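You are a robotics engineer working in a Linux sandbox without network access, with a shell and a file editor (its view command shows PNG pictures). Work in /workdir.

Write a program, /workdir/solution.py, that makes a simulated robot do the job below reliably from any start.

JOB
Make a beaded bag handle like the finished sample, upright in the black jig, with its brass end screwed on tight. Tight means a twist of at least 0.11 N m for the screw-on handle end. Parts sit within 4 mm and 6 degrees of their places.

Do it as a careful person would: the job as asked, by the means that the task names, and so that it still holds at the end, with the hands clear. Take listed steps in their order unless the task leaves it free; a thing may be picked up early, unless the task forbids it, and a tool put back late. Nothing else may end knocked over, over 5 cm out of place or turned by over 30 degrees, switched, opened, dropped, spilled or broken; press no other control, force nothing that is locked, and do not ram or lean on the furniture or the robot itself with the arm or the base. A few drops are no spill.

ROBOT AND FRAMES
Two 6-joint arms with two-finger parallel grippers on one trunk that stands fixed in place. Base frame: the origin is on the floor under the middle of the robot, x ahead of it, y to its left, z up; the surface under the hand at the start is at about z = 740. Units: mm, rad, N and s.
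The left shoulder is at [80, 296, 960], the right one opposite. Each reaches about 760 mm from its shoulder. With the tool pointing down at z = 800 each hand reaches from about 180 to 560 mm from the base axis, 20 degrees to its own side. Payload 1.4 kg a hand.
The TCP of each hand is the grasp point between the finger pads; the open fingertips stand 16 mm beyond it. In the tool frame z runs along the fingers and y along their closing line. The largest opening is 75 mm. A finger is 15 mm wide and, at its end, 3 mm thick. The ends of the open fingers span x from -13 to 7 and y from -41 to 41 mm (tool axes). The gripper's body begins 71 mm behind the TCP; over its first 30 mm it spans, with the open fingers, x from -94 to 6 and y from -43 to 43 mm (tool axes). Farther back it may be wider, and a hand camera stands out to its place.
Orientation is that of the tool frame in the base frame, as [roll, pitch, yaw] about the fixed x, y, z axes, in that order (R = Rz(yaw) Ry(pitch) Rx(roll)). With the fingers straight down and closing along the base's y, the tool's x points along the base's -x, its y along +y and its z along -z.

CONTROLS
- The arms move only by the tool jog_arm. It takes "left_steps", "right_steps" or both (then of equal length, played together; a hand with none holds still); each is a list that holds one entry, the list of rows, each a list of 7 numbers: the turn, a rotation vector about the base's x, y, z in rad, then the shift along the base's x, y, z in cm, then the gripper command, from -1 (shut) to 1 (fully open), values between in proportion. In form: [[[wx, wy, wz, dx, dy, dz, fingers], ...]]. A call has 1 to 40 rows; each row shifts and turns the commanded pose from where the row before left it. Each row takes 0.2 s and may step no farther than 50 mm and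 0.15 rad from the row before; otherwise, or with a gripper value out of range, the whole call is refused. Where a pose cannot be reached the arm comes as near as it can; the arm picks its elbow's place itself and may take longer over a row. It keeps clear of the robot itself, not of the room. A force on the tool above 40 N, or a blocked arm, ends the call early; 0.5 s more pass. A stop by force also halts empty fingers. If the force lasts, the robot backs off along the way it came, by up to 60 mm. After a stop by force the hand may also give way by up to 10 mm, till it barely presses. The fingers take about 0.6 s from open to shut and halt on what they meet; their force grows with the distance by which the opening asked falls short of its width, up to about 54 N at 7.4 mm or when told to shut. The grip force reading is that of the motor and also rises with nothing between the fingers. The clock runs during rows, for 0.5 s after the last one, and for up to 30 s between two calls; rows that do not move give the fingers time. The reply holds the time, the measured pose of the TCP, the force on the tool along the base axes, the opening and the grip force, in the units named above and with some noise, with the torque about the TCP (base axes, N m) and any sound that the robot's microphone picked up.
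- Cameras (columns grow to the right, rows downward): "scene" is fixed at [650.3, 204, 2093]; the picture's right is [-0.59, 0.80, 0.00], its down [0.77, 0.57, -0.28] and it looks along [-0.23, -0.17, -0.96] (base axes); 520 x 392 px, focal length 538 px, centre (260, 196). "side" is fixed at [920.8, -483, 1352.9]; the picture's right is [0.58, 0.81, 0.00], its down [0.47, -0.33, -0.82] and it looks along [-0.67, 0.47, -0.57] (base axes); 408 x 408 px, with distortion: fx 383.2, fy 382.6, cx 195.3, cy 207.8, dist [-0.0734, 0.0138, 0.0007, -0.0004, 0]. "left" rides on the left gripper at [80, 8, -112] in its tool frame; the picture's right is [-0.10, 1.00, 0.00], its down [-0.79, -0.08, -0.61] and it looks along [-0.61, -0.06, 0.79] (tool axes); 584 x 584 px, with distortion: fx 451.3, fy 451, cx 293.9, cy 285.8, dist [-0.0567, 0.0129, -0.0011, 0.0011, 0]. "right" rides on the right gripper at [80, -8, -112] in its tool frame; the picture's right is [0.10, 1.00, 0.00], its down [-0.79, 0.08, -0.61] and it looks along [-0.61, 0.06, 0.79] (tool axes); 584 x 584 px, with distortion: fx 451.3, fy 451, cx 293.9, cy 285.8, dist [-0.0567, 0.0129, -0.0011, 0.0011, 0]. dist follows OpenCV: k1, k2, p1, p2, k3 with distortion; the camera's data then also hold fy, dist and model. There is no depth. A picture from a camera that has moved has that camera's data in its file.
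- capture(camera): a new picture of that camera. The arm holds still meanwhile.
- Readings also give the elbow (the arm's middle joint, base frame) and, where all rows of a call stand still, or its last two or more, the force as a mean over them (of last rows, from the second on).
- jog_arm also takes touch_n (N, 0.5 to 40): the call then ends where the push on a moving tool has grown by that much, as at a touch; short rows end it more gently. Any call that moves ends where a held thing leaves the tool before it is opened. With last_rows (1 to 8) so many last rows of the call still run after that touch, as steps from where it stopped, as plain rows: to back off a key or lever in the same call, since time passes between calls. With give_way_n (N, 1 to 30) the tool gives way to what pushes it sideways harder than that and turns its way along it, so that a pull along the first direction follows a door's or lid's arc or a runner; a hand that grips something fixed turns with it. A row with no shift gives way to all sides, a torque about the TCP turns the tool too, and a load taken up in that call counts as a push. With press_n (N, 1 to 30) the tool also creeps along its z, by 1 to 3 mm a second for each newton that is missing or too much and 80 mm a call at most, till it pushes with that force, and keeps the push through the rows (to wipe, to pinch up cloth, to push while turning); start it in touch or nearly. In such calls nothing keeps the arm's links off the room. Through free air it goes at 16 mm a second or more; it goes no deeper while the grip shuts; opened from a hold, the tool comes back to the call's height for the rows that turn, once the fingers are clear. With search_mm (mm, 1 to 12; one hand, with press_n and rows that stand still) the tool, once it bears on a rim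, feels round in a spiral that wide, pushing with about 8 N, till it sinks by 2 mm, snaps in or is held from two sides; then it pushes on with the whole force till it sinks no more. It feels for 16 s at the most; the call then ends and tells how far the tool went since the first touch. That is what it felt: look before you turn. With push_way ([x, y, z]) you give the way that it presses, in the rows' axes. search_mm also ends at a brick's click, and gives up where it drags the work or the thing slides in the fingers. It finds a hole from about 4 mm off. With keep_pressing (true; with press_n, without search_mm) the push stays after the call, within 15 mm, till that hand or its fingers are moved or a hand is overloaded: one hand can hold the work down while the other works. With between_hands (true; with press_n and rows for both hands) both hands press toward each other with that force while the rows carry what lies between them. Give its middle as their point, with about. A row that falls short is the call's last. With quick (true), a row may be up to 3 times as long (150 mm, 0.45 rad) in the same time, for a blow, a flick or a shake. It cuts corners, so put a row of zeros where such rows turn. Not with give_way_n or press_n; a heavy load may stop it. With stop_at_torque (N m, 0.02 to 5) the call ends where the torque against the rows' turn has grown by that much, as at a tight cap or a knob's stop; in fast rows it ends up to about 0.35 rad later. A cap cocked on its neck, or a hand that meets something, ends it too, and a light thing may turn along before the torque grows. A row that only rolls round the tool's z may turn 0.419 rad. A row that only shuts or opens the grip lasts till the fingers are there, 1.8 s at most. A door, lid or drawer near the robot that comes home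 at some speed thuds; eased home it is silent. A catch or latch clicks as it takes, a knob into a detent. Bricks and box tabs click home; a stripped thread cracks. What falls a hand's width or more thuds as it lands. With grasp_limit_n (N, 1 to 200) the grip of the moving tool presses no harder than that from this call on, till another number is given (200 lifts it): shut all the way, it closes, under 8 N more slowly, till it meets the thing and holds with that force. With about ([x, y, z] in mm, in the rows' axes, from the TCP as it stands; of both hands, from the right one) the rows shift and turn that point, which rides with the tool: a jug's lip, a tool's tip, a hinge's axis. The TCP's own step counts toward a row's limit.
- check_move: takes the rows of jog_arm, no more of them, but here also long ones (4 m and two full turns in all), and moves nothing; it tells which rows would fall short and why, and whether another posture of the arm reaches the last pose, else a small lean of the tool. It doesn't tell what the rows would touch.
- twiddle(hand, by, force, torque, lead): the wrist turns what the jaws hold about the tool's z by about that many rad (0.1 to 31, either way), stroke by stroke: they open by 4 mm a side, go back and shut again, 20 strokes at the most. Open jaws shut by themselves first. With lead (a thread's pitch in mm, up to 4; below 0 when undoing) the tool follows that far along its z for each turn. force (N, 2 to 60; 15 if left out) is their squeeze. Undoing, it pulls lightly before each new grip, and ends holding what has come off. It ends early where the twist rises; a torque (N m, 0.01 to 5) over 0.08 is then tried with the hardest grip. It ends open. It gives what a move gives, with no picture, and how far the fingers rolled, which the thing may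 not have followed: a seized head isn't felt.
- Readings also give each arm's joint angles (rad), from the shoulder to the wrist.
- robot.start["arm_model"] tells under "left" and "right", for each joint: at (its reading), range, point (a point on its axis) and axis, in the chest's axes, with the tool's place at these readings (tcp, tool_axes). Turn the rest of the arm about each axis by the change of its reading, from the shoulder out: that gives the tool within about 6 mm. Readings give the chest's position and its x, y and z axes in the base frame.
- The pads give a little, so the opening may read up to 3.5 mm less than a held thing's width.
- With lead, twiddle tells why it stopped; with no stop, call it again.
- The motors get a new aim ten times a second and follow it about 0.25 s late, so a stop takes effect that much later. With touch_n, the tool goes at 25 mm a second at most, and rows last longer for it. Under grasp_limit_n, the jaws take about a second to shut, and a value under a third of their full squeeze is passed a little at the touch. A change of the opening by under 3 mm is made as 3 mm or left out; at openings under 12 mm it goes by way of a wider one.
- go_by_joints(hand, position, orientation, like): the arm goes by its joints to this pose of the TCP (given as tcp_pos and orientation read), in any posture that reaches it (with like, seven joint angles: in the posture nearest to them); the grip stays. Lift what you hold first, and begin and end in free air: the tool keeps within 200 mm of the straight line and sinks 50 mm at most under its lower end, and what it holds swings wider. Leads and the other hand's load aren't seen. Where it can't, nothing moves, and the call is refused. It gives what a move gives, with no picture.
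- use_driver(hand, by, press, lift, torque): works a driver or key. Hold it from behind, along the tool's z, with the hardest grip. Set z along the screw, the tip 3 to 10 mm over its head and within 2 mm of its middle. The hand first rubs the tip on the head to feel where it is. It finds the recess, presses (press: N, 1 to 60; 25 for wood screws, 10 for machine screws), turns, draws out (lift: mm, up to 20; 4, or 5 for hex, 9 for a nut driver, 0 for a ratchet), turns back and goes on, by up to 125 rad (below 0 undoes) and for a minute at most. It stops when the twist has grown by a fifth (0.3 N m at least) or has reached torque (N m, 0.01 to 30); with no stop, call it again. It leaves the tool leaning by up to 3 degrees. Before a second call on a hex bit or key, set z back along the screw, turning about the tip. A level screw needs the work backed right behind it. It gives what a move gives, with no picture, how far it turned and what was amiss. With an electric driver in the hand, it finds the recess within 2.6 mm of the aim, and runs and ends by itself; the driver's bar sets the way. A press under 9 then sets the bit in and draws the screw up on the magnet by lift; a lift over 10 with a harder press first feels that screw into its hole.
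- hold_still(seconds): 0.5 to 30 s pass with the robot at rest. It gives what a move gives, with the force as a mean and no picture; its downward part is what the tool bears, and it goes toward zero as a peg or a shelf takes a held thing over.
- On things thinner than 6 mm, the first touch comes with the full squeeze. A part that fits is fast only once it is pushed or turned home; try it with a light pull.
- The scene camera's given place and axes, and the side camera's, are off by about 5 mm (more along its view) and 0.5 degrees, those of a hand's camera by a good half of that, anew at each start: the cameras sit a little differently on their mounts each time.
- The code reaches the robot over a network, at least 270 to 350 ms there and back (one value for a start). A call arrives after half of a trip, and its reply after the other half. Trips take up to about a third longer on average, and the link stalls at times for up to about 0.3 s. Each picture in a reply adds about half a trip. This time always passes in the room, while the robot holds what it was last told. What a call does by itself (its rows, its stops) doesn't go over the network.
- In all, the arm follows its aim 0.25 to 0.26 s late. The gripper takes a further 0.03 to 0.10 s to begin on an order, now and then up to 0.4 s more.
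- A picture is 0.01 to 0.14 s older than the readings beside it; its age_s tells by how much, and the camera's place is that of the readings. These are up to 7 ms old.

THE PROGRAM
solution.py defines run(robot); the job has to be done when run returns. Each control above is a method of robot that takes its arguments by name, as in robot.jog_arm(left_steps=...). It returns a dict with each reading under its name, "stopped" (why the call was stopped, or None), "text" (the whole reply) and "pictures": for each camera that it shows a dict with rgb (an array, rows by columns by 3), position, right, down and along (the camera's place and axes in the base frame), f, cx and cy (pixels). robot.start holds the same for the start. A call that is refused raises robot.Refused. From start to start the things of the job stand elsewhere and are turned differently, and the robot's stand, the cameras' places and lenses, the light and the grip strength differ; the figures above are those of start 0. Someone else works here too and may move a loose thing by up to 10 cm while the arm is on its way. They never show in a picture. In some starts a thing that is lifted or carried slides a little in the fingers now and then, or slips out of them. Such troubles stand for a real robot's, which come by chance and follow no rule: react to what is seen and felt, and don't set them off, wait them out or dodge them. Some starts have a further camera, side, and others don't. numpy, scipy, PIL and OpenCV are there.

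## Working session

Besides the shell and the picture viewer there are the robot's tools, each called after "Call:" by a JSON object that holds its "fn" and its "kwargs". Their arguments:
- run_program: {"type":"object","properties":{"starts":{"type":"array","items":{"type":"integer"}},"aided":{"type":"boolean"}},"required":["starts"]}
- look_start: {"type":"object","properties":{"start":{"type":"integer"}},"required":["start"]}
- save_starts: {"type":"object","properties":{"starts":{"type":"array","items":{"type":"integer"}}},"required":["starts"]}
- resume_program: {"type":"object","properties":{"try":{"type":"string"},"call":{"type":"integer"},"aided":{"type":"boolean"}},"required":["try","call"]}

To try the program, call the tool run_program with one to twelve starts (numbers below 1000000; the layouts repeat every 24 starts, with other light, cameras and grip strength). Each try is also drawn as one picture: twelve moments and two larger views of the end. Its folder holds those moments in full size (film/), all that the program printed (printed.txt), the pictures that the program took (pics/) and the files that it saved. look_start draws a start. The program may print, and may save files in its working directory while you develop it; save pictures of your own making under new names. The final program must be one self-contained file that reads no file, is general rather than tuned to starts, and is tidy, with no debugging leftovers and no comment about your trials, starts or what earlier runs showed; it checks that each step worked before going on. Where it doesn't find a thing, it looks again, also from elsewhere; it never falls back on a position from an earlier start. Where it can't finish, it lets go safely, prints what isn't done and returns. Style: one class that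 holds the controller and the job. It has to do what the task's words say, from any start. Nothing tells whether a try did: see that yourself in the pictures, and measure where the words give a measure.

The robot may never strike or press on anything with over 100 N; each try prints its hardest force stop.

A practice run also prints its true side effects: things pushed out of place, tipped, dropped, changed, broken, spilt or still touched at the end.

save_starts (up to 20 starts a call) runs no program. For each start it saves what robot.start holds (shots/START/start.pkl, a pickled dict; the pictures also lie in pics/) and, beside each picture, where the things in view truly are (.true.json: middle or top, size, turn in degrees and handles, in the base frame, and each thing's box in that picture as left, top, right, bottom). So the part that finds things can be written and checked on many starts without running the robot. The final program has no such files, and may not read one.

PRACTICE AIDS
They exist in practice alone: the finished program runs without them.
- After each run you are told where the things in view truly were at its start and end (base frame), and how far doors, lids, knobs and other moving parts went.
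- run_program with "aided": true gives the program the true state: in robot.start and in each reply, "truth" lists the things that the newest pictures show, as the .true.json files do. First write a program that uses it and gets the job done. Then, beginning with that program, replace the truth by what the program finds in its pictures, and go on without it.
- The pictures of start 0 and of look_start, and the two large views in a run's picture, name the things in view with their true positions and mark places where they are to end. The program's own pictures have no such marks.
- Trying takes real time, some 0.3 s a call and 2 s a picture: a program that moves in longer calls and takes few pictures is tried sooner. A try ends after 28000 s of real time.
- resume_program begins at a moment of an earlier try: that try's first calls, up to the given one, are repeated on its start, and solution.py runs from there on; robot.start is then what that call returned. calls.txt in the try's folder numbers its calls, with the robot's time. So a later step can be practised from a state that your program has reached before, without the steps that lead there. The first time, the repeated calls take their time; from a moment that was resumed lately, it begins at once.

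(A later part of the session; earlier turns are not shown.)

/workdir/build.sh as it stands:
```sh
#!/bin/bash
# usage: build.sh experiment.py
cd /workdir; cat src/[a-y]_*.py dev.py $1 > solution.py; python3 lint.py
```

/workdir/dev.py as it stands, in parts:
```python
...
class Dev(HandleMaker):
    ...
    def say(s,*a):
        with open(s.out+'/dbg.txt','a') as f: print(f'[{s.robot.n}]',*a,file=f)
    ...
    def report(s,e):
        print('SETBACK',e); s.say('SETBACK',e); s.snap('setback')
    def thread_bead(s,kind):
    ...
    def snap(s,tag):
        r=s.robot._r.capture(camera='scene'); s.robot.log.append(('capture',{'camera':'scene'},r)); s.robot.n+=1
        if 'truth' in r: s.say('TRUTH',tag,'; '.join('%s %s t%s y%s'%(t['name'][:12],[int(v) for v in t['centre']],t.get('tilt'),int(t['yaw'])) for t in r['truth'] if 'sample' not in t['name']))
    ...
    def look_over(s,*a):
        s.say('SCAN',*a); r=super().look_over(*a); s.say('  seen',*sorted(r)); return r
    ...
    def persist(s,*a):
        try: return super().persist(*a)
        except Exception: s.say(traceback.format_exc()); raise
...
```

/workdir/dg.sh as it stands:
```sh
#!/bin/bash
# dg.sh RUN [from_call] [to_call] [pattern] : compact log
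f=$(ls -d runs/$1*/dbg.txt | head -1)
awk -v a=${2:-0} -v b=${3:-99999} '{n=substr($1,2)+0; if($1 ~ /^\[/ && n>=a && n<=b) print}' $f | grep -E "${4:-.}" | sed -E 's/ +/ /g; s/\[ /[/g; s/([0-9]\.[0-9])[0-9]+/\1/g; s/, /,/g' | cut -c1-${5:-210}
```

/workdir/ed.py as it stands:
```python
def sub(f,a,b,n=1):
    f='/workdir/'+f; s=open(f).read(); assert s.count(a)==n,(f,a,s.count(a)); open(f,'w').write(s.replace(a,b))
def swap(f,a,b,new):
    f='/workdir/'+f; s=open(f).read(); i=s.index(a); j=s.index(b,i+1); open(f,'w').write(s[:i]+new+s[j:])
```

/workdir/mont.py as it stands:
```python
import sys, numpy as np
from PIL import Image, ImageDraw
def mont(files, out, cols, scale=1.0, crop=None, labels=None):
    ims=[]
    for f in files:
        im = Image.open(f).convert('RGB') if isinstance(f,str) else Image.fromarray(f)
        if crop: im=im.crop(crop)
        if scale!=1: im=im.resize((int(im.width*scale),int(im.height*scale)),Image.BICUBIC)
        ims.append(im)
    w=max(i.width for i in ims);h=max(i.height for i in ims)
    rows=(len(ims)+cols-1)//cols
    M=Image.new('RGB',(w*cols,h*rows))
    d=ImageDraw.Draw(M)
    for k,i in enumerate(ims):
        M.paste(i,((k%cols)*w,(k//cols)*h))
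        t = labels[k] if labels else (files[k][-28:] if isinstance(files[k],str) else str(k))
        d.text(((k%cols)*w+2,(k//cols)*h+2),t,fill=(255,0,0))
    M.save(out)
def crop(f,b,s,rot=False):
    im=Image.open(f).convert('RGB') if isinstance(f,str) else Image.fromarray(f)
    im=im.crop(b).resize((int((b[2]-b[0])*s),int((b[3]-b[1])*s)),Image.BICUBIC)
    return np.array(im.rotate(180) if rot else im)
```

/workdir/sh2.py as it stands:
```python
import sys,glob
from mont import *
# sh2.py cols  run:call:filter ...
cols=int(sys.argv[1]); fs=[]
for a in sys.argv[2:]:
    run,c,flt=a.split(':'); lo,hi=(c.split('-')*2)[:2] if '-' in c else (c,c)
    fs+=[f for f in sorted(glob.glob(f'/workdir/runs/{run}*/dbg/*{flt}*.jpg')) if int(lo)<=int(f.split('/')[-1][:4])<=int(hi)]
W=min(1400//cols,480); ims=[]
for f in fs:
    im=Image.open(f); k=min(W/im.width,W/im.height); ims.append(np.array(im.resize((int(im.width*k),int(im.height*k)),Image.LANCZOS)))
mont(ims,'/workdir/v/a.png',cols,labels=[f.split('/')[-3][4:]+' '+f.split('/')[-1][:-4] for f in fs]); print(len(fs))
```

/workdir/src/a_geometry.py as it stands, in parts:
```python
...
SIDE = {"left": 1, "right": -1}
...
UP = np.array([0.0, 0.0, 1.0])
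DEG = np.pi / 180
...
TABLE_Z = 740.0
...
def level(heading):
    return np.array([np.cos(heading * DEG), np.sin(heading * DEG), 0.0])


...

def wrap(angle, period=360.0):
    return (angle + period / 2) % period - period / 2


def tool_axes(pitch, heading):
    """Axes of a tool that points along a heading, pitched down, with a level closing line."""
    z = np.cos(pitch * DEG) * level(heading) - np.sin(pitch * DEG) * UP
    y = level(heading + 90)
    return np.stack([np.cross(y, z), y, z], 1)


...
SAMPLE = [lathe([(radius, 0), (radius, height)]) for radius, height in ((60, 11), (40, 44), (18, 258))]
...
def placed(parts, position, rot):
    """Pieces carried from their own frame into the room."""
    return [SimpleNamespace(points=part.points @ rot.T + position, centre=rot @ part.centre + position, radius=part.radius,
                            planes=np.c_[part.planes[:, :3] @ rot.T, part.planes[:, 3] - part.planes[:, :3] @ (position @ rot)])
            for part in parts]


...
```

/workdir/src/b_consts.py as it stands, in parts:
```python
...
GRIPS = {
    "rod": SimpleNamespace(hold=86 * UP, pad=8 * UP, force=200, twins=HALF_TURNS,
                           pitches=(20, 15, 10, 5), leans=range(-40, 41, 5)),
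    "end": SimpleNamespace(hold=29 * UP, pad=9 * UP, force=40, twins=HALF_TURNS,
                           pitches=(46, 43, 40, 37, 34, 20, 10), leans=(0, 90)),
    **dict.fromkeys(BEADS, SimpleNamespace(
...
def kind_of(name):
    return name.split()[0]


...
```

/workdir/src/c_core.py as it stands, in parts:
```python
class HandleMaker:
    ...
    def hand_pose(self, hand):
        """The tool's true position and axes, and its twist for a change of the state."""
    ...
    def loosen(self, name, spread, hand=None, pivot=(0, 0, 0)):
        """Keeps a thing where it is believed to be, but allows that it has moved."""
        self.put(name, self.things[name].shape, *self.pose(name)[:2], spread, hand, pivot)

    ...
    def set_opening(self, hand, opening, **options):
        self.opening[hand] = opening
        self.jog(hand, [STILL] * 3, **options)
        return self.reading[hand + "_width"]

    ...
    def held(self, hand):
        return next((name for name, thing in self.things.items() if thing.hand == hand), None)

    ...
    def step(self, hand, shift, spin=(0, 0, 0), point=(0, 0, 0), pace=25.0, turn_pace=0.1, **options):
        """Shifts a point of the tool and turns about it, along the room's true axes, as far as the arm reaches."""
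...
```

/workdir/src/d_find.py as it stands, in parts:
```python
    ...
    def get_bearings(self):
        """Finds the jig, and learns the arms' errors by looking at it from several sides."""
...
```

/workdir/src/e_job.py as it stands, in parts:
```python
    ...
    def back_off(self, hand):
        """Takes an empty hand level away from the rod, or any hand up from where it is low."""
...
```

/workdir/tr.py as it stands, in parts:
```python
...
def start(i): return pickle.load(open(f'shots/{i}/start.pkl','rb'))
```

```bash
cd /workdir && python3 - <<'EOF'
from ed import *
swap('src/a_geometry.py','def wrap(angle','def tool_axes(','')
EOF
cat > x17.py <<'EOF'
class Faulty(Dev):
    fault=None
    def follow(s,hand,path,**o):
        if s.fault in ('drop_lift','drop_carry') and s.held(hand) and len(path)>4:
            s.count+=1
            if s.count==(2 if s.fault=='drop_lift' else 3):
                k=int(s.rnd.integers(1,max(2,len(path)*2//3))); s.fault=None
                super().follow(hand,path[:k+1],**o); s.say('INJECT drop',s.held(hand),s.hand_pose(hand)[0])
                w=s.reading[hand+'_width']; s.set_opening(hand,w+8); s.set_opening(hand,0.0)
                return super().follow(hand,[s.joints[hand]]+path[k+1:],**o)
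        return super().follow(hand,path,**o)
    def shut_on(s,hand,name,width):
        if s.fault=='slide':
            s.fault=None; g=GRIPS[kind_of(name)]; s.loosen(name,[1]*6,hand); R=s.hand_pose(hand)[1]
            spin=R[:,1]*s.rnd.choice([-1,1])*10*DEG; shift=3*UP+2*s.rnd.choice([-1,1])*np.cross(R[:,1],UP)
            s.say('INJECT slide',name,shift,spin/DEG); s.step(hand,shift,spin,g.pad)
        return super().shut_on(hand,name,width)
    def choose_grip(s,name):
        if s.fault=='moved':
            s.fault=None; d=level(s.rnd.uniform(0,360))*s.rnd.choice([8,20,45,90]); s.things[name].position=s.things[name].position+d; s.say('INJECT moved',name,d)
        return super().choose_grip(name)
    def grip_tab(s,hand,highest):
        s.strokes+=1
        if s.strokes>3: s.back_off(hand); raise KeyboardInterrupt
        return super().grip_tab(hand,highest)
def experiment(s):
    s.__class__=Faulty; s.strokes=0
    s.rnd=rnd=np.random.default_rng(int(abs(s.robot.start['left_tcp_pos'][0]*10+s.robot.start['right_tcp_pos'][1]*1000)))
    s.get_bearings()
    for side in SIDE.values(): s.look_over(np.array([500, 230 * side, TABLE_Z]), 400)
    s.obstacles['sample']=placed(SAMPLE,np.array([810,-130,TABLE_Z]),np.eye(3))
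    k=str(rnd.choice(['brown','teal','white','pink']))
    for kind,can in (('rod',1),('orange',1),(k,1),(k,0),('end',1)):
        s.fault=str(rnd.choice(['drop_lift','drop_carry','slide','moved'],p=[.3,.3,.2,.2])) if can else None; s.count=0; f=s.fault; n=s.robot.n
        s.say('STEP',kind,f)
        try:
            s.persist(s.stand_rod) if kind=='rod' else s.persist(s.screw_on_end) if kind=='end' else s.persist(s.thread_bead,kind)
            r='ok'
        except KeyboardInterrupt: r='ok'
        except Setback as e: r='FAILED'
        print(kind,f,r,s.robot.n-n); s.say('RESULT',kind,f,r,s.robot.n-n); s.snap('after')
        if r!='ok':
            s.persist(s.clear_away)
            if kind=='rod': return
    s.persist(s.clear_away)
EOF
python3 - <<'EOF'
from ed import *
sub('dev.py',"print('SETBACK',e); s.say","s.say")
EOF
./build.sh x17.py
```

```text
lint done
```

Call:
{"fn": "run_program", "kwargs": {"starts": [1,4,7,10,15,18], "aided": true}}

```text
start 1: the program ran to its end; ended at 637 s after 335 calls; force stops 0; side effects: none; picture: runs/035_start1/film.png
truly, at the start (base frame, mm): handle rod middle [524.0, -187.0, 766.0], turned 163.0 degrees; small round bead middle [422.0, 230.0, 759.0], turned -99.0 degrees; drum bead middle [379.0, 348.0, 757.0], turned -99.0 degrees; round bead middle [473.0, 167.0, 760.0], turned -99.0 degrees; barrel bead middle [355.0, 185.0, 760.0], turned -99.0 degrees; large round bead middle [490.0, 275.0, 763.0], turned -99.0 degrees; barrel bead middle [439.0, 339.0, 760.0], turned -99.0 degrees; round bead middle [371.0, 293.0, 760.0], turned -99.0 degrees; drum bead middle [414.0, 176.0, 757.0], turned -99.0 degrees; small round bead middle [498.0, 330.0, 759.0], turned -99.0 degrees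; screw-on handle end middle [623.0, -90.0, 759.0], turned -123.0 degrees; disc bead middle [363.0, 239.0, 755.0], turned -99.0 degrees; bicone bead middle [430.0, 284.0, 760.0], turned -99.0 degrees; bead board middle [426.0, 257.0, 748.0], turned -99.0 degrees; rod rest middle [525.0, -180.0, 755.0], turned -107.0 degrees
truly, at the end (base frame, mm): handle rod middle [550.0, -1.0, 859.0], turned 88.0 degrees; small round bead middle [422.0, 230.0, 759.0], turned -98.0 degrees; drum bead middle [379.0, 348.0, 757.0], turned -98.0 degrees; round bead middle [473.0, 167.0, 760.0], turned -98.0 degrees; barrel bead middle [550.0, -1.0, 839.0], turned -111.0 degrees; large round bead middle [550.0, 0.0, 797.0], turned -125.0 degrees; barrel bead middle [550.0, 0.0, 819.0], turned -149.0 degrees; round bead middle [371.0, 294.0, 760.0], turned -98.0 degrees; drum bead middle [414.0, 176.0, 757.0], turned -98.0 degrees; small round bead middle [498.0, 330.0, 759.0], turned -98.0 degrees; screw-on handle end middle [550.0, -1.0, 979.0], turned -12.0 degrees; disc bead middle [363.0, 239.0, 755.0], turned -98.0 degrees; bicone bead middle [430.0, 285.0, 760.0], turned -98.0 degrees; bead board middle [426.0, 258.0, 748.0], turned -98.0 degrees; rod rest middle [526.0, -180.0, 755.0], turned -107.0 degrees
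rod moved ok 58
orange drop_carry ok 106
pink moved ok 34
pink None ok 41
end moved ok 61

start 4: the program ran to its end; ended at 649 s after 304 calls; force stops 0; side effects: none; picture: runs/035_start4/film.png
truly, at the start (base frame, mm): handle rod middle [490.0, -231.0, 766.0], turned -160.0 degrees; small round bead middle [498.0, 196.0, 759.0], turned -78.0 degrees; drum bead middle [416.0, 291.0, 757.0], turned -78.0 degrees; round bead middle [568.0, 155.0, 760.0], turned -78.0 degrees; barrel bead middle [451.0, 130.0, 760.0], turned -78.0 degrees; large round bead middle [545.0, 263.0, 763.0], turned -78.0 degrees; barrel bead middle [474.0, 304.0, 760.0], turned -78.0 degrees; round bead middle [427.0, 237.0, 760.0], turned -78.0 degrees; drum bead middle [509.0, 143.0, 757.0], turned -78.0 degrees; small round bead middle [533.0, 317.0, 759.0], turned -78.0 degrees; screw-on handle end middle [497.0, -87.0, 759.0], turned -104.0 degrees; rod rest middle [487.0, -225.0, 755.0], turned -70.0 degrees; disc bead middle [439.0, 184.0, 755.0], turned -78.0 degrees; bicone bead middle [486.0, 250.0, 760.0], turned -78.0 degrees; bead board middle [492.0, 223.0, 748.0], turned -78.0 degrees
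truly, at the end (base frame, mm): handle rod middle [550.0, -1.0, 859.0], turned 88.0 degrees; small round bead middle [498.0, 196.0, 759.0], turned -78.0 degrees; drum bead middle [550.0, -1.0, 817.0], turned -103.0 degrees; round bead middle [568.0, 155.0, 760.0], turned -78.0 degrees; barrel bead middle [451.0, 130.0, 760.0], turned -78.0 degrees; large round bead middle [550.0, -1.0, 797.0], turned -102.0 degrees; barrel bead middle [474.0, 304.0, 760.0], turned -78.0 degrees; round bead middle [427.0, 237.0, 760.0], turned -78.0 degrees; drum bead middle [550.0, -1.0, 832.0], turned -88.0 degrees; small round bead middle [533.0, 317.0, 759.0], turned -78.0 degrees; screw-on handle end middle [550.0, -1.0, 979.0], turned -12.0 degrees; bicone bead middle [486.0, 250.0, 760.0], turned -78.0 degrees; disc bead middle [439.0, 184.0, 755.0], turned -78.0 degrees; rod rest middle [487.0, -225.0, 755.0], turned -70.0 degrees; bead board middle [492.0, 223.0, 748.0], turned -78.0 degrees
rod slide ok 50
orange slide ok 34
teal drop_lift ok 74
teal None ok 46
end slide ok 65

start 7: the program ran to its end; ended at 323 s after 150 calls; force stops 0; side effects: none; picture: runs/035_start7/film.png
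truly, at the start (base frame, mm): handle rod middle [519.0, -248.0, 766.0], turned 168.0 degrees; small round bead middle [434.0, 189.0, 759.0], turned -87.0 degrees; drum bead middle [368.0, 296.0, 757.0], turned -87.0 degrees; round bead middle [496.0, 137.0, 760.0], turned -87.0 degrees; barrel bead middle [377.0, 131.0, 760.0], turned -87.0 degrees; large round bead middle [491.0, 247.0, 763.0], turned -87.0 degrees; barrel bead middle [428.0, 299.0, 760.0], turned -87.0 degrees; round bead middle [371.0, 241.0, 760.0], turned -87.0 degrees; drum bead middle [436.0, 134.0, 757.0], turned -87.0 degrees; small round bead middle [488.0, 302.0, 759.0], turned -87.0 degrees; screw-on handle end middle [685.0, -175.0, 759.0], turned -77.0 degrees; disc bead middle [374.0, 186.0, 755.0], turned -87.0 degrees; bicone bead middle [431.0, 244.0, 760.0], turned -87.0 degrees; bead board middle [432.0, 217.0, 748.0], turned -87.0 degrees; rod rest middle [521.0, -241.0, 755.0], turned -102.0 degrees
truly, at the end (base frame, mm): handle rod middle [599.0, -232.0, 746.0], turned 155.0 degrees; small round bead middle [434.0, 189.0, 759.0], turned -87.0 degrees; drum bead middle [368.0, 296.0, 757.0], turned -87.0 degrees; round bead middle [496.0, 137.0, 760.0], turned -87.0 degrees; barrel bead middle [377.0, 131.0, 760.0], turned -87.0 degrees; large round bead middle [491.0, 247.0, 763.0], turned -87.0 degrees; barrel bead middle [428.0, 299.0, 760.0], turned -87.0 degrees; round bead middle [371.0, 241.0, 760.0], turned -87.0 degrees; drum bead middle [436.0, 134.0, 757.0], turned -87.0 degrees; small round bead middle [488.0, 302.0, 759.0], turned -87.0 degrees; screw-on handle end middle [685.0, -175.0, 759.0], turned -77.0 degrees; bicone bead middle [431.0, 244.0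, 760.0], turned -87.0 degrees; disc bead middle [374.0, 186.0, 755.0], turned -87.0 degrees; bead board middle [432.0, 217.0, 748.0], turned -87.0 degrees; rod rest middle [520.0, -240.0, 755.0], turned -104.0 degrees
rod drop_carry FAILED 119

start 10: the program ran to its end; ended at 627 s after 311 calls; force stops 0; side effects: none; picture: runs/035_start10/film.png
truly, at the start (base frame, mm): handle rod middle [424.0, -207.0, 766.0], turned -158.0 degrees; small round bead middle [411.0, 115.0, 759.0], turned -107.0 degrees; drum bead middle [386.0, 238.0, 757.0], turned -107.0 degrees; round bead middle [452.0, 45.0, 760.0], turned -107.0 degrees; barrel bead middle [338.0, 80.0, 760.0], turned -107.0 degrees; large round bead middle [485.0, 150.0, 763.0], turned -107.0 degrees; barrel bead middle [444.0, 220.0, 760.0], turned -107.0 degrees; round bead middle [370.0, 185.0, 760.0], turned -107.0 degrees; drum bead middle [395.0, 62.0, 757.0], turned -107.0 degrees; small round bead middle [501.0, 202.0, 759.0], turned -107.0 degrees; screw-on handle end middle [592.0, -193.0, 759.0], turned -94.0 degrees; rod rest middle [421.0, -200.0, 755.0], turned -68.0 degrees; disc bead middle [354.0, 133.0, 755.0], turned -107.0 degrees; bead board middle [419.0, 141.0, 748.0], turned -107.0 degrees; bicone bead middle [427.0, 168.0, 760.0], turned -107.0 degrees
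truly, at the end (base frame, mm): handle rod middle [550.0, -1.0, 859.0], turned 88.0 degrees; small round bead middle [411.0, 116.0, 759.0], turned -107.0 degrees; drum bead middle [386.0, 238.0, 757.0], turned -107.0 degrees; round bead middle [550.0, 0.0, 840.0], turned -12.0 degrees; barrel bead middle [338.0, 80.0, 760.0], turned -107.0 degrees; large round bead middle [550.0, 0.0, 797.0], turned -128.0 degrees; barrel bead middle [444.0, 221.0, 760.0], turned -107.0 degrees; round bead middle [550.0, -1.0, 819.0], turned -122.0 degrees; drum bead middle [395.0, 63.0, 757.0], turned -107.0 degrees; small round bead middle [501.0, 203.0, 759.0], turned -107.0 degrees; screw-on handle end middle [550.0, -1.0, 979.0], turned 79.0 degrees; rod rest middle [420.0, -200.0, 755.0], turned -67.0 degrees; bicone bead middle [428.0, 168.0, 760.0], turned -107.0 degrees; disc bead middle [354.0, 133.0, 755.0], turned -107.0 degrees; bead board middle [420.0, 142.0, 748.0], turned -107.0 degrees
rod slide ok 45
orange slide ok 53
white drop_lift ok 71
white None ok 43
end slide ok 64

start 15: the program ran to its end; ended at 531 s after 275 calls; force stops 0; side effects: none; picture: runs/035_start15/film.png
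truly, at the start (base frame, mm): handle rod middle [467.0, -249.0, 766.0], turned 160.0 degrees; small round bead middle [442.0, 208.0, 759.0], turned -112.0 degrees; drum bead middle [427.0, 332.0, 757.0], turned -112.0 degrees; round bead middle [478.0, 134.0, 760.0], turned -112.0 degrees; barrel bead middle [366.0, 179.0, 760.0], turned -112.0 degrees; large round bead middle [518.0, 237.0, 763.0], turned -112.0 degrees; barrel bead middle [483.0, 310.0, 760.0], turned -112.0 degrees; round bead middle [407.0, 281.0, 760.0], turned -112.0 degrees; drum bead middle [422.0, 157.0, 757.0], turned -112.0 degrees; small round bead middle [538.0, 288.0, 759.0], turned -112.0 degrees; screw-on handle end middle [660.0, -171.0, 759.0], turned -80.0 degrees; disc bead middle [386.0, 230.0, 755.0], turned -112.0 degrees; bicone bead middle [462.0, 259.0, 760.0], turned -112.0 degrees; bead board middle [452.0, 233.0, 748.0], turned -112.0 degrees; rod rest middle [469.0, -242.0, 755.0], turned -110.0 degrees
truly, at the end (base frame, mm): handle rod middle [480.0, -247.0, 772.0], turned 160.0 degrees; small round bead middle [442.0, 208.0, 759.0], turned -112.0 degrees; drum bead middle [427.0, 332.0, 757.0], turned -112.0 degrees; round bead middle [478.0, 134.0, 760.0], turned -112.0 degrees; barrel bead middle [366.0, 179.0, 760.0], turned -112.0 degrees; large round bead middle [518.0, 237.0, 763.0], turned -112.0 degrees; barrel bead middle [483.0, 310.0, 760.0], turned -112.0 degrees; round bead middle [407.0, 281.0, 760.0], turned -112.0 degrees; drum bead middle [422.0, 157.0, 757.0], turned -112.0 degrees; small round bead middle [538.0, 288.0, 759.0], turned -112.0 degrees; screw-on handle end middle [660.0, -171.0, 759.0], turned -80.0 degrees; disc bead middle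 [386.0, 230.0, 755.0], turned -112.0 degrees; bicone bead middle [462.0, 259.0, 760.0], turned -112.0 degrees; bead board middle [452.0, 233.0, 748.0], turned -112.0 degrees; rod rest middle [469.0, -242.0, 755.0], turned -110.0 degrees
rod drop_carry FAILED 238

start 18: the program ran to its end; ended at 383 s after 149 calls; force stops 0; side effects: none; picture: runs/035_start18/film.png
truly, at the start (base frame, mm): handle rod middle [510.0, -277.0, 766.0], turned 180.0 degrees; small round bead middle [461.0, 234.0, 759.0], turned -84.0 degrees; drum bead middle [390.0, 336.0, 757.0], turned -84.0 degrees; round bead middle [527.0, 186.0, 760.0], turned -84.0 degrees; barrel bead middle [408.0, 173.0, 760.0], turned -84.0 degrees; large round bead middle [515.0, 295.0, 763.0], turned -84.0 degrees; barrel bead middle [449.0, 343.0, 760.0], turned -84.0 degrees; round bead middle [396.0, 282.0, 760.0], turned -84.0 degrees; drum bead middle [468.0, 179.0, 757.0], turned -84.0 degrees; small round bead middle [509.0, 350.0, 759.0], turned -84.0 degrees; screw-on handle end middle [562.0, -222.0, 759.0], turned -94.0 degrees; disc bead middle [402.0, 227.0, 755.0], turned -84.0 degrees; bicone bead middle [455.0, 288.0, 760.0], turned -84.0 degrees; bead board middle [458.0, 261.0, 748.0], turned -84.0 degrees; rod rest middle [509.0, -270.0, 755.0], turned -90.0 degrees
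truly, at the end (base frame, mm): handle rod middle [558.0, -179.0, 750.0], turned 154.0 degrees; small round bead middle [461.0, 234.0, 759.0], turned -84.0 degrees; drum bead middle [390.0, 336.0, 757.0], turned -84.0 degrees; round bead middle [527.0, 186.0, 760.0], turned -84.0 degrees; barrel bead middle [408.0, 173.0, 760.0], turned -84.0 degrees; large round bead middle [515.0, 295.0, 763.0], turned -84.0 degrees; barrel bead middle [449.0, 343.0, 760.0], turned -84.0 degrees; round bead middle [396.0, 282.0, 760.0], turned -84.0 degrees; drum bead middle [468.0, 179.0, 757.0], turned -84.0 degrees; small round bead middle [509.0, 350.0, 759.0], turned -84.0 degrees; screw-on handle end middle [570.0, -205.0, 749.0], turned 148.0 degrees; disc bead middle [402.0, 227.0, 755.0], turned -84.0 degrees; bicone bead middle [455.0, 288.0, 760.0], turned -84.0 degrees; bead board middle [458.0, 261.0, 748.0], turned -84.0 degrees; rod rest middle [511.0, -270.0, 755.0], turned -91.0 degrees
rod drop_carry FAILED 118
```

```bash
cd /workdir && for r in 7 15 18; do echo == $r; ./dg.sh 035_start$r 30 999 'INJECT|SETBACK|ADOPT rod|FORGET rod|GRIP|FETCH|GAUGE|RESULT' 150 | head -42; ./dg.sh 035_start$r 30 999 'TRUTH' 70 | tail -1; done
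```

```text
== 7
[30] GRIP rod right pitch 20 lean -10 cost -34 t 0.0
[44] INJECT drop rod [538.3 -257.5 900.6]
[48] FORGET rod
[48] SETBACK the rod has slipped out of the fingers
[56] FORGET rod
[56] SETBACK the rod is not in the jig
[59] FETCH rod
[66] ADOPT rod 0.8 [539.7 -326.9 765.6] tilt 90 head 65
[72] GRIP rod right pitch 5 lean -10 cost 1 t 3.1
[81] SETBACK the fingers did not get hold of the rod
[85] FETCH rod
[94] SETBACK found no free grip on the rod part
[97] FETCH rod
[105] FORGET rod
[108] ADOPT rod 0.8 [542.6 -329.1 765.6] tilt 90 head 66
[112] GRIP rod right pitch 5 lean -30 cost 6 t 3.2
[121] SETBACK the fingers did not get hold of the rod
[125] FETCH rod
[130] SETBACK found no free grip on the rod part
[133] FETCH rod
[137] SETBACK found no free grip on the rod part
[140] FETCH rod
[144] SETBACK found no free grip on the rod part
[145] RESULT rod drop_carry FAILED 119
[146] TRUTH after handle rod [599,-232,746] t92 y155; small round [434
== 15
[30] GRIP rod right pitch 20 lean -10 cost -35 t 0.0
[44] INJECT drop rod [468.0 -262.9 859.2]
[48] FORGET rod
[48] SETBACK the rod has slipped out of the fingers
[56] FORGET rod
[56] SETBACK the rod is not in the jig
[59] FETCH rod
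[76] ADOPT rod 0.8 [448. -347.0 765.8] tilt 90 head 70
[82] GRIP rod right pitch 20 lean -10 cost -32 t 0.0
[99] GAUGE rod est [-7.8 0.0 915.1] tilt 1 true [-7. -1. 913.] tilt 1 in tool [2.7 -0. -4.1]
[103] GAUGE rod est [2.4 0.4 903.0] tilt 1 true [3. 0. 903.] tilt 0 in tool [2.7 -0.0 -3.7]
[106] GAUGE rod est [0.4 0.2 890.5] tilt 0 true [1. 0. 890.] tilt 0 in tool [2.7 -0.0 -3.7]
[109] GAUGE rod est [0.1 0.2 890. ] tilt 0 true [0. -1. 889.] tilt 0 in tool [2.7 -0.0 -3.8]
[112] GAUGE rod est [1.8 1.6 883.3] tilt 2 true [2. 1. 883.] tilt 2 in tool [2.7 -0.0 -4.0]
[112] SETBACK the rod went past its place
[115] FETCH rod
[119] GAUGE rod est [-3.4 3.4 922.5] tilt 0 true [-3. 3. 920.] tilt 1 in tool [2.8 -0.0 -4.4 ]
[123] GAUGE rod est [0.0 -3.1 898.8] tilt 1 true [0. -4. 898.] tilt 0 in tool [2.8 -0.0 -4.0]
[126] GAUGE rod est [-1.3 0.0 888.5] tilt 1 true [-1. -1. 888.] tilt 1 in tool [2.8 -0.0 -4.1]
[129] GAUGE rod est [-1.2 0.0 888.4] tilt 1 true [-1. -1. 888.] tilt 0 in tool [2.8 -0.0 -4.0]
[132] GAUGE rod est [0.3 2.0 889.9] tilt 0 true [1. 2. 889.] tilt 0 in tool [2.8 -0.0 -4.1]
[135] GAUGE rod est [0.4 2.2 890.6] tilt 0 true [1. 2. 890.] tilt 0 in tool [2.8 -0.0 -4.0]
[138] GAUGE rod est [-0.8 1.2 890.2] tilt 0 true [-1. 0. 890.] tilt 0 in tool [2.7 -0.0 -4.0]
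[141] GAUGE rod est [2.6 2.4 883.1] tilt 2 true [3. 2. 883.] tilt 2 in tool [2.8 -0.0 -4.1]
[141] SETBACK the rod went past its place
[144] FETCH rod
[148] GAUGE rod est [-5.9 2.8 919.4 ] tilt 1 true [-6. 3. 917.] tilt 1 in tool [2.7 -0.0 -3.9]
[152] GAUGE rod est [1.2 -2.3 902.4] tilt 1 true [1. -2. 902.] tilt 0 in tool [2.8 -0.0 -3.9]
[155] GAUGE rod est [-0.1 -0.8 890.2] tilt 1 true [0. -1. 889.] tilt 0 in tool [2.7 -0.0 -3.8]
[158] GAUGE rod est [-0.0 1.1 888.7] tilt 1 true [0. 1. 888.] tilt 0 in tool [2.8 -0.0 -3.9]
[161] GAUGE rod est [1.9 3.2 883.2] tilt 2 true [2. 3. 883.] tilt 2 in tool [2.7 -0.0 -3.7]
[161] SETBACK the rod went past its place
[170] FORGET rod
[170] FETCH rod
[173] ADOPT rod 0.7 [453.4 -348.5 765.9] tilt 90 head 70
[181] GRIP rod right pitch 20 lean -10 cost -32 t 0.0
[198] GAUGE rod est [-4.4 -3.1 918.8 ] tilt 2 true [-5. -3. 917.] tilt 1 in tool [1.0 0.1 -3.1]
[202] GAUGE rod est [0.6 -0.2 901.4] tilt 1 true [1. 0. 901.] tilt 1 in tool [1.1 -0.0 -3.1 ]
[205] GAUGE rod est [0.6 0.3 890.1] tilt 0 true [1. 0. 890.] tilt 1 in tool [1.1 -0.0 -3.0]
[208] GAUGE rod est [0.0 0.1 891.4 ] tilt 0 true [0. 0. 891.] tilt 1 in tool [1.1 -0.0 -3.0]
[211] GAUGE rod est [-1.0 -1.2 892.9] tilt 0 true [-1. -2. 892.] tilt 1 in tool [1.1 -0. -2.9]
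[214] GAUGE rod est [1.8 0.9 883.0] tilt 2 true [2. 1. 883.] tilt 2 in tool [1.1 -0.0 -3.1]
[265] TRUTH after handle rod [553,0,883] t1 y148; small round [442,208
== 18
[30] GRIP rod right pitch 20 lean -10 cost -32 t 0.0
[44] INJECT drop rod [549.2 -202.6 838.8]
[48] FORGET rod
[48] SETBACK the rod has slipped out of the fingers
[56] FORGET rod
[56] SETBACK the rod is not in the jig
[59] FETCH rod
[104] ADOPT rod 0.7 [516.7 -266.5 755.7] tilt 92 head 63
[108] SETBACK found no free grip on the rod part
[111] FETCH rod
[115] SETBACK found no free grip on the rod part
[118] FETCH rod
[122] SETBACK found no free grip on the rod part
[125] FETCH rod
[129] SETBACK found no free grip on the rod part
[132] FETCH rod
[136] SETBACK found no free grip on the rod part
[139] FETCH rod
[143] SETBACK found no free grip on the rod part
[144] RESULT rod drop_carry FAILED 118
[145] TRUTH after handle rod [558,-179,750] t94 y154; small round [461
```

```bash
cd /workdir && python3 sh2.py 4 035_start15:77-81:rod 035_start15:86-109:rod; ./dg.sh 035_start15 76 110 'track.* rod' 170
```

```text
12
[78] track right rod 0.6 (0.6 n=221) px [3.7 -3.2] pos [444.8 -346.5 771.1] d [-3.1 0.4 5.2] z [20.4 53.5] yaw 167.3
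[80] track right rod 0.6 (0.6 n=302) px [1.3 -0.5] pos [445.6 -346.6 769.6] d [0.7 -0.0 -1.5 ] z [19.7 53.7] yaw 159.7
[82] track right rod 0.6 (0.6 n=215) px [-0.2 -0.5] pos [445.1 -346.5 770.5] d [-0.4 0.0 0.9] z [19.9 53.7 ] yaw 160.9
[85] track right rod 0.5 (0.5 n=385) px [1.5 -1.4] pos [445.1 -346.6 770.3] d [0.0 -0.1 -0.2] z [19.7 53.7] yaw 159.7
[87] track right rod 0.7 (0.6 n=341) px [1.4 1.2] pos [445.0 -346.6 770.2] d [-0.0 0.0 -0.0] z [19.7 53.7] yaw 159.6
[89] track right rod 0.7 (0.6 n=310) px [0.2 -0.6] pos [445.0 -346.6 770.2 ] d [-0. -0.0 -0.0] z [19.7 53.7] yaw 159.7
[98] track right rod 0.8 (0.8 n=207) px [-4.0 -3.2] pos [546.8 -3.3 807.3] d [-1.2 -0.9 -0.2 ] z [0.2 0.2] yaw -2.1
[99] track left rod 0.6 (0.6 n=147) px [-2.2 -0.8] pos [544.9 -2.6 807.6] d [-2.3 0.7 0.2] z [0.9 0.3] yaw 3.7
[102] track right rod 0.8 (0.8 n=207) px [-0.2 0.1] pos [557.5 -2.0 796.8] d [0.1 -0.0 -0.0] z [-0.2 0.5] yaw 0.5
[103] track left rod 0.6 (0.6 n=179) px [0.9 -1.4] pos [557.6 -2.0 796.6] d [0.1 -0.0 -0.1] z [-0.1 0.5] yaw 0.3
[105] track right rod 0.8 (0.8 n=206) px [0.0 0.2 ] pos [555.3 -2.2 783.1] d [0.0 0. 0.0] z [-0.3 0.4] yaw -0.1
[106] track left rod 0.7 (0.7 n=191) px [-0.2 -0.1] pos [555.5 -1.9 783.4] d [-0.2 0.1 -0.0] z [-0.0 0.3 ] yaw 0.2
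[108] track right rod 0.8 (0.8 n=207) px [-0.0 0.2] pos [555.4 -1.9 783.1] d [0.1 -0.0 0.0] z [-0.3 0.3] yaw 0.5
[109] track left rod 0.7 (0.7 n=192) px [-0.5 -0.0] pos [555.1 -1.8 783.0] d [-0.3 0.0 0. ] z [-0. 0.2] yaw 0.4
```

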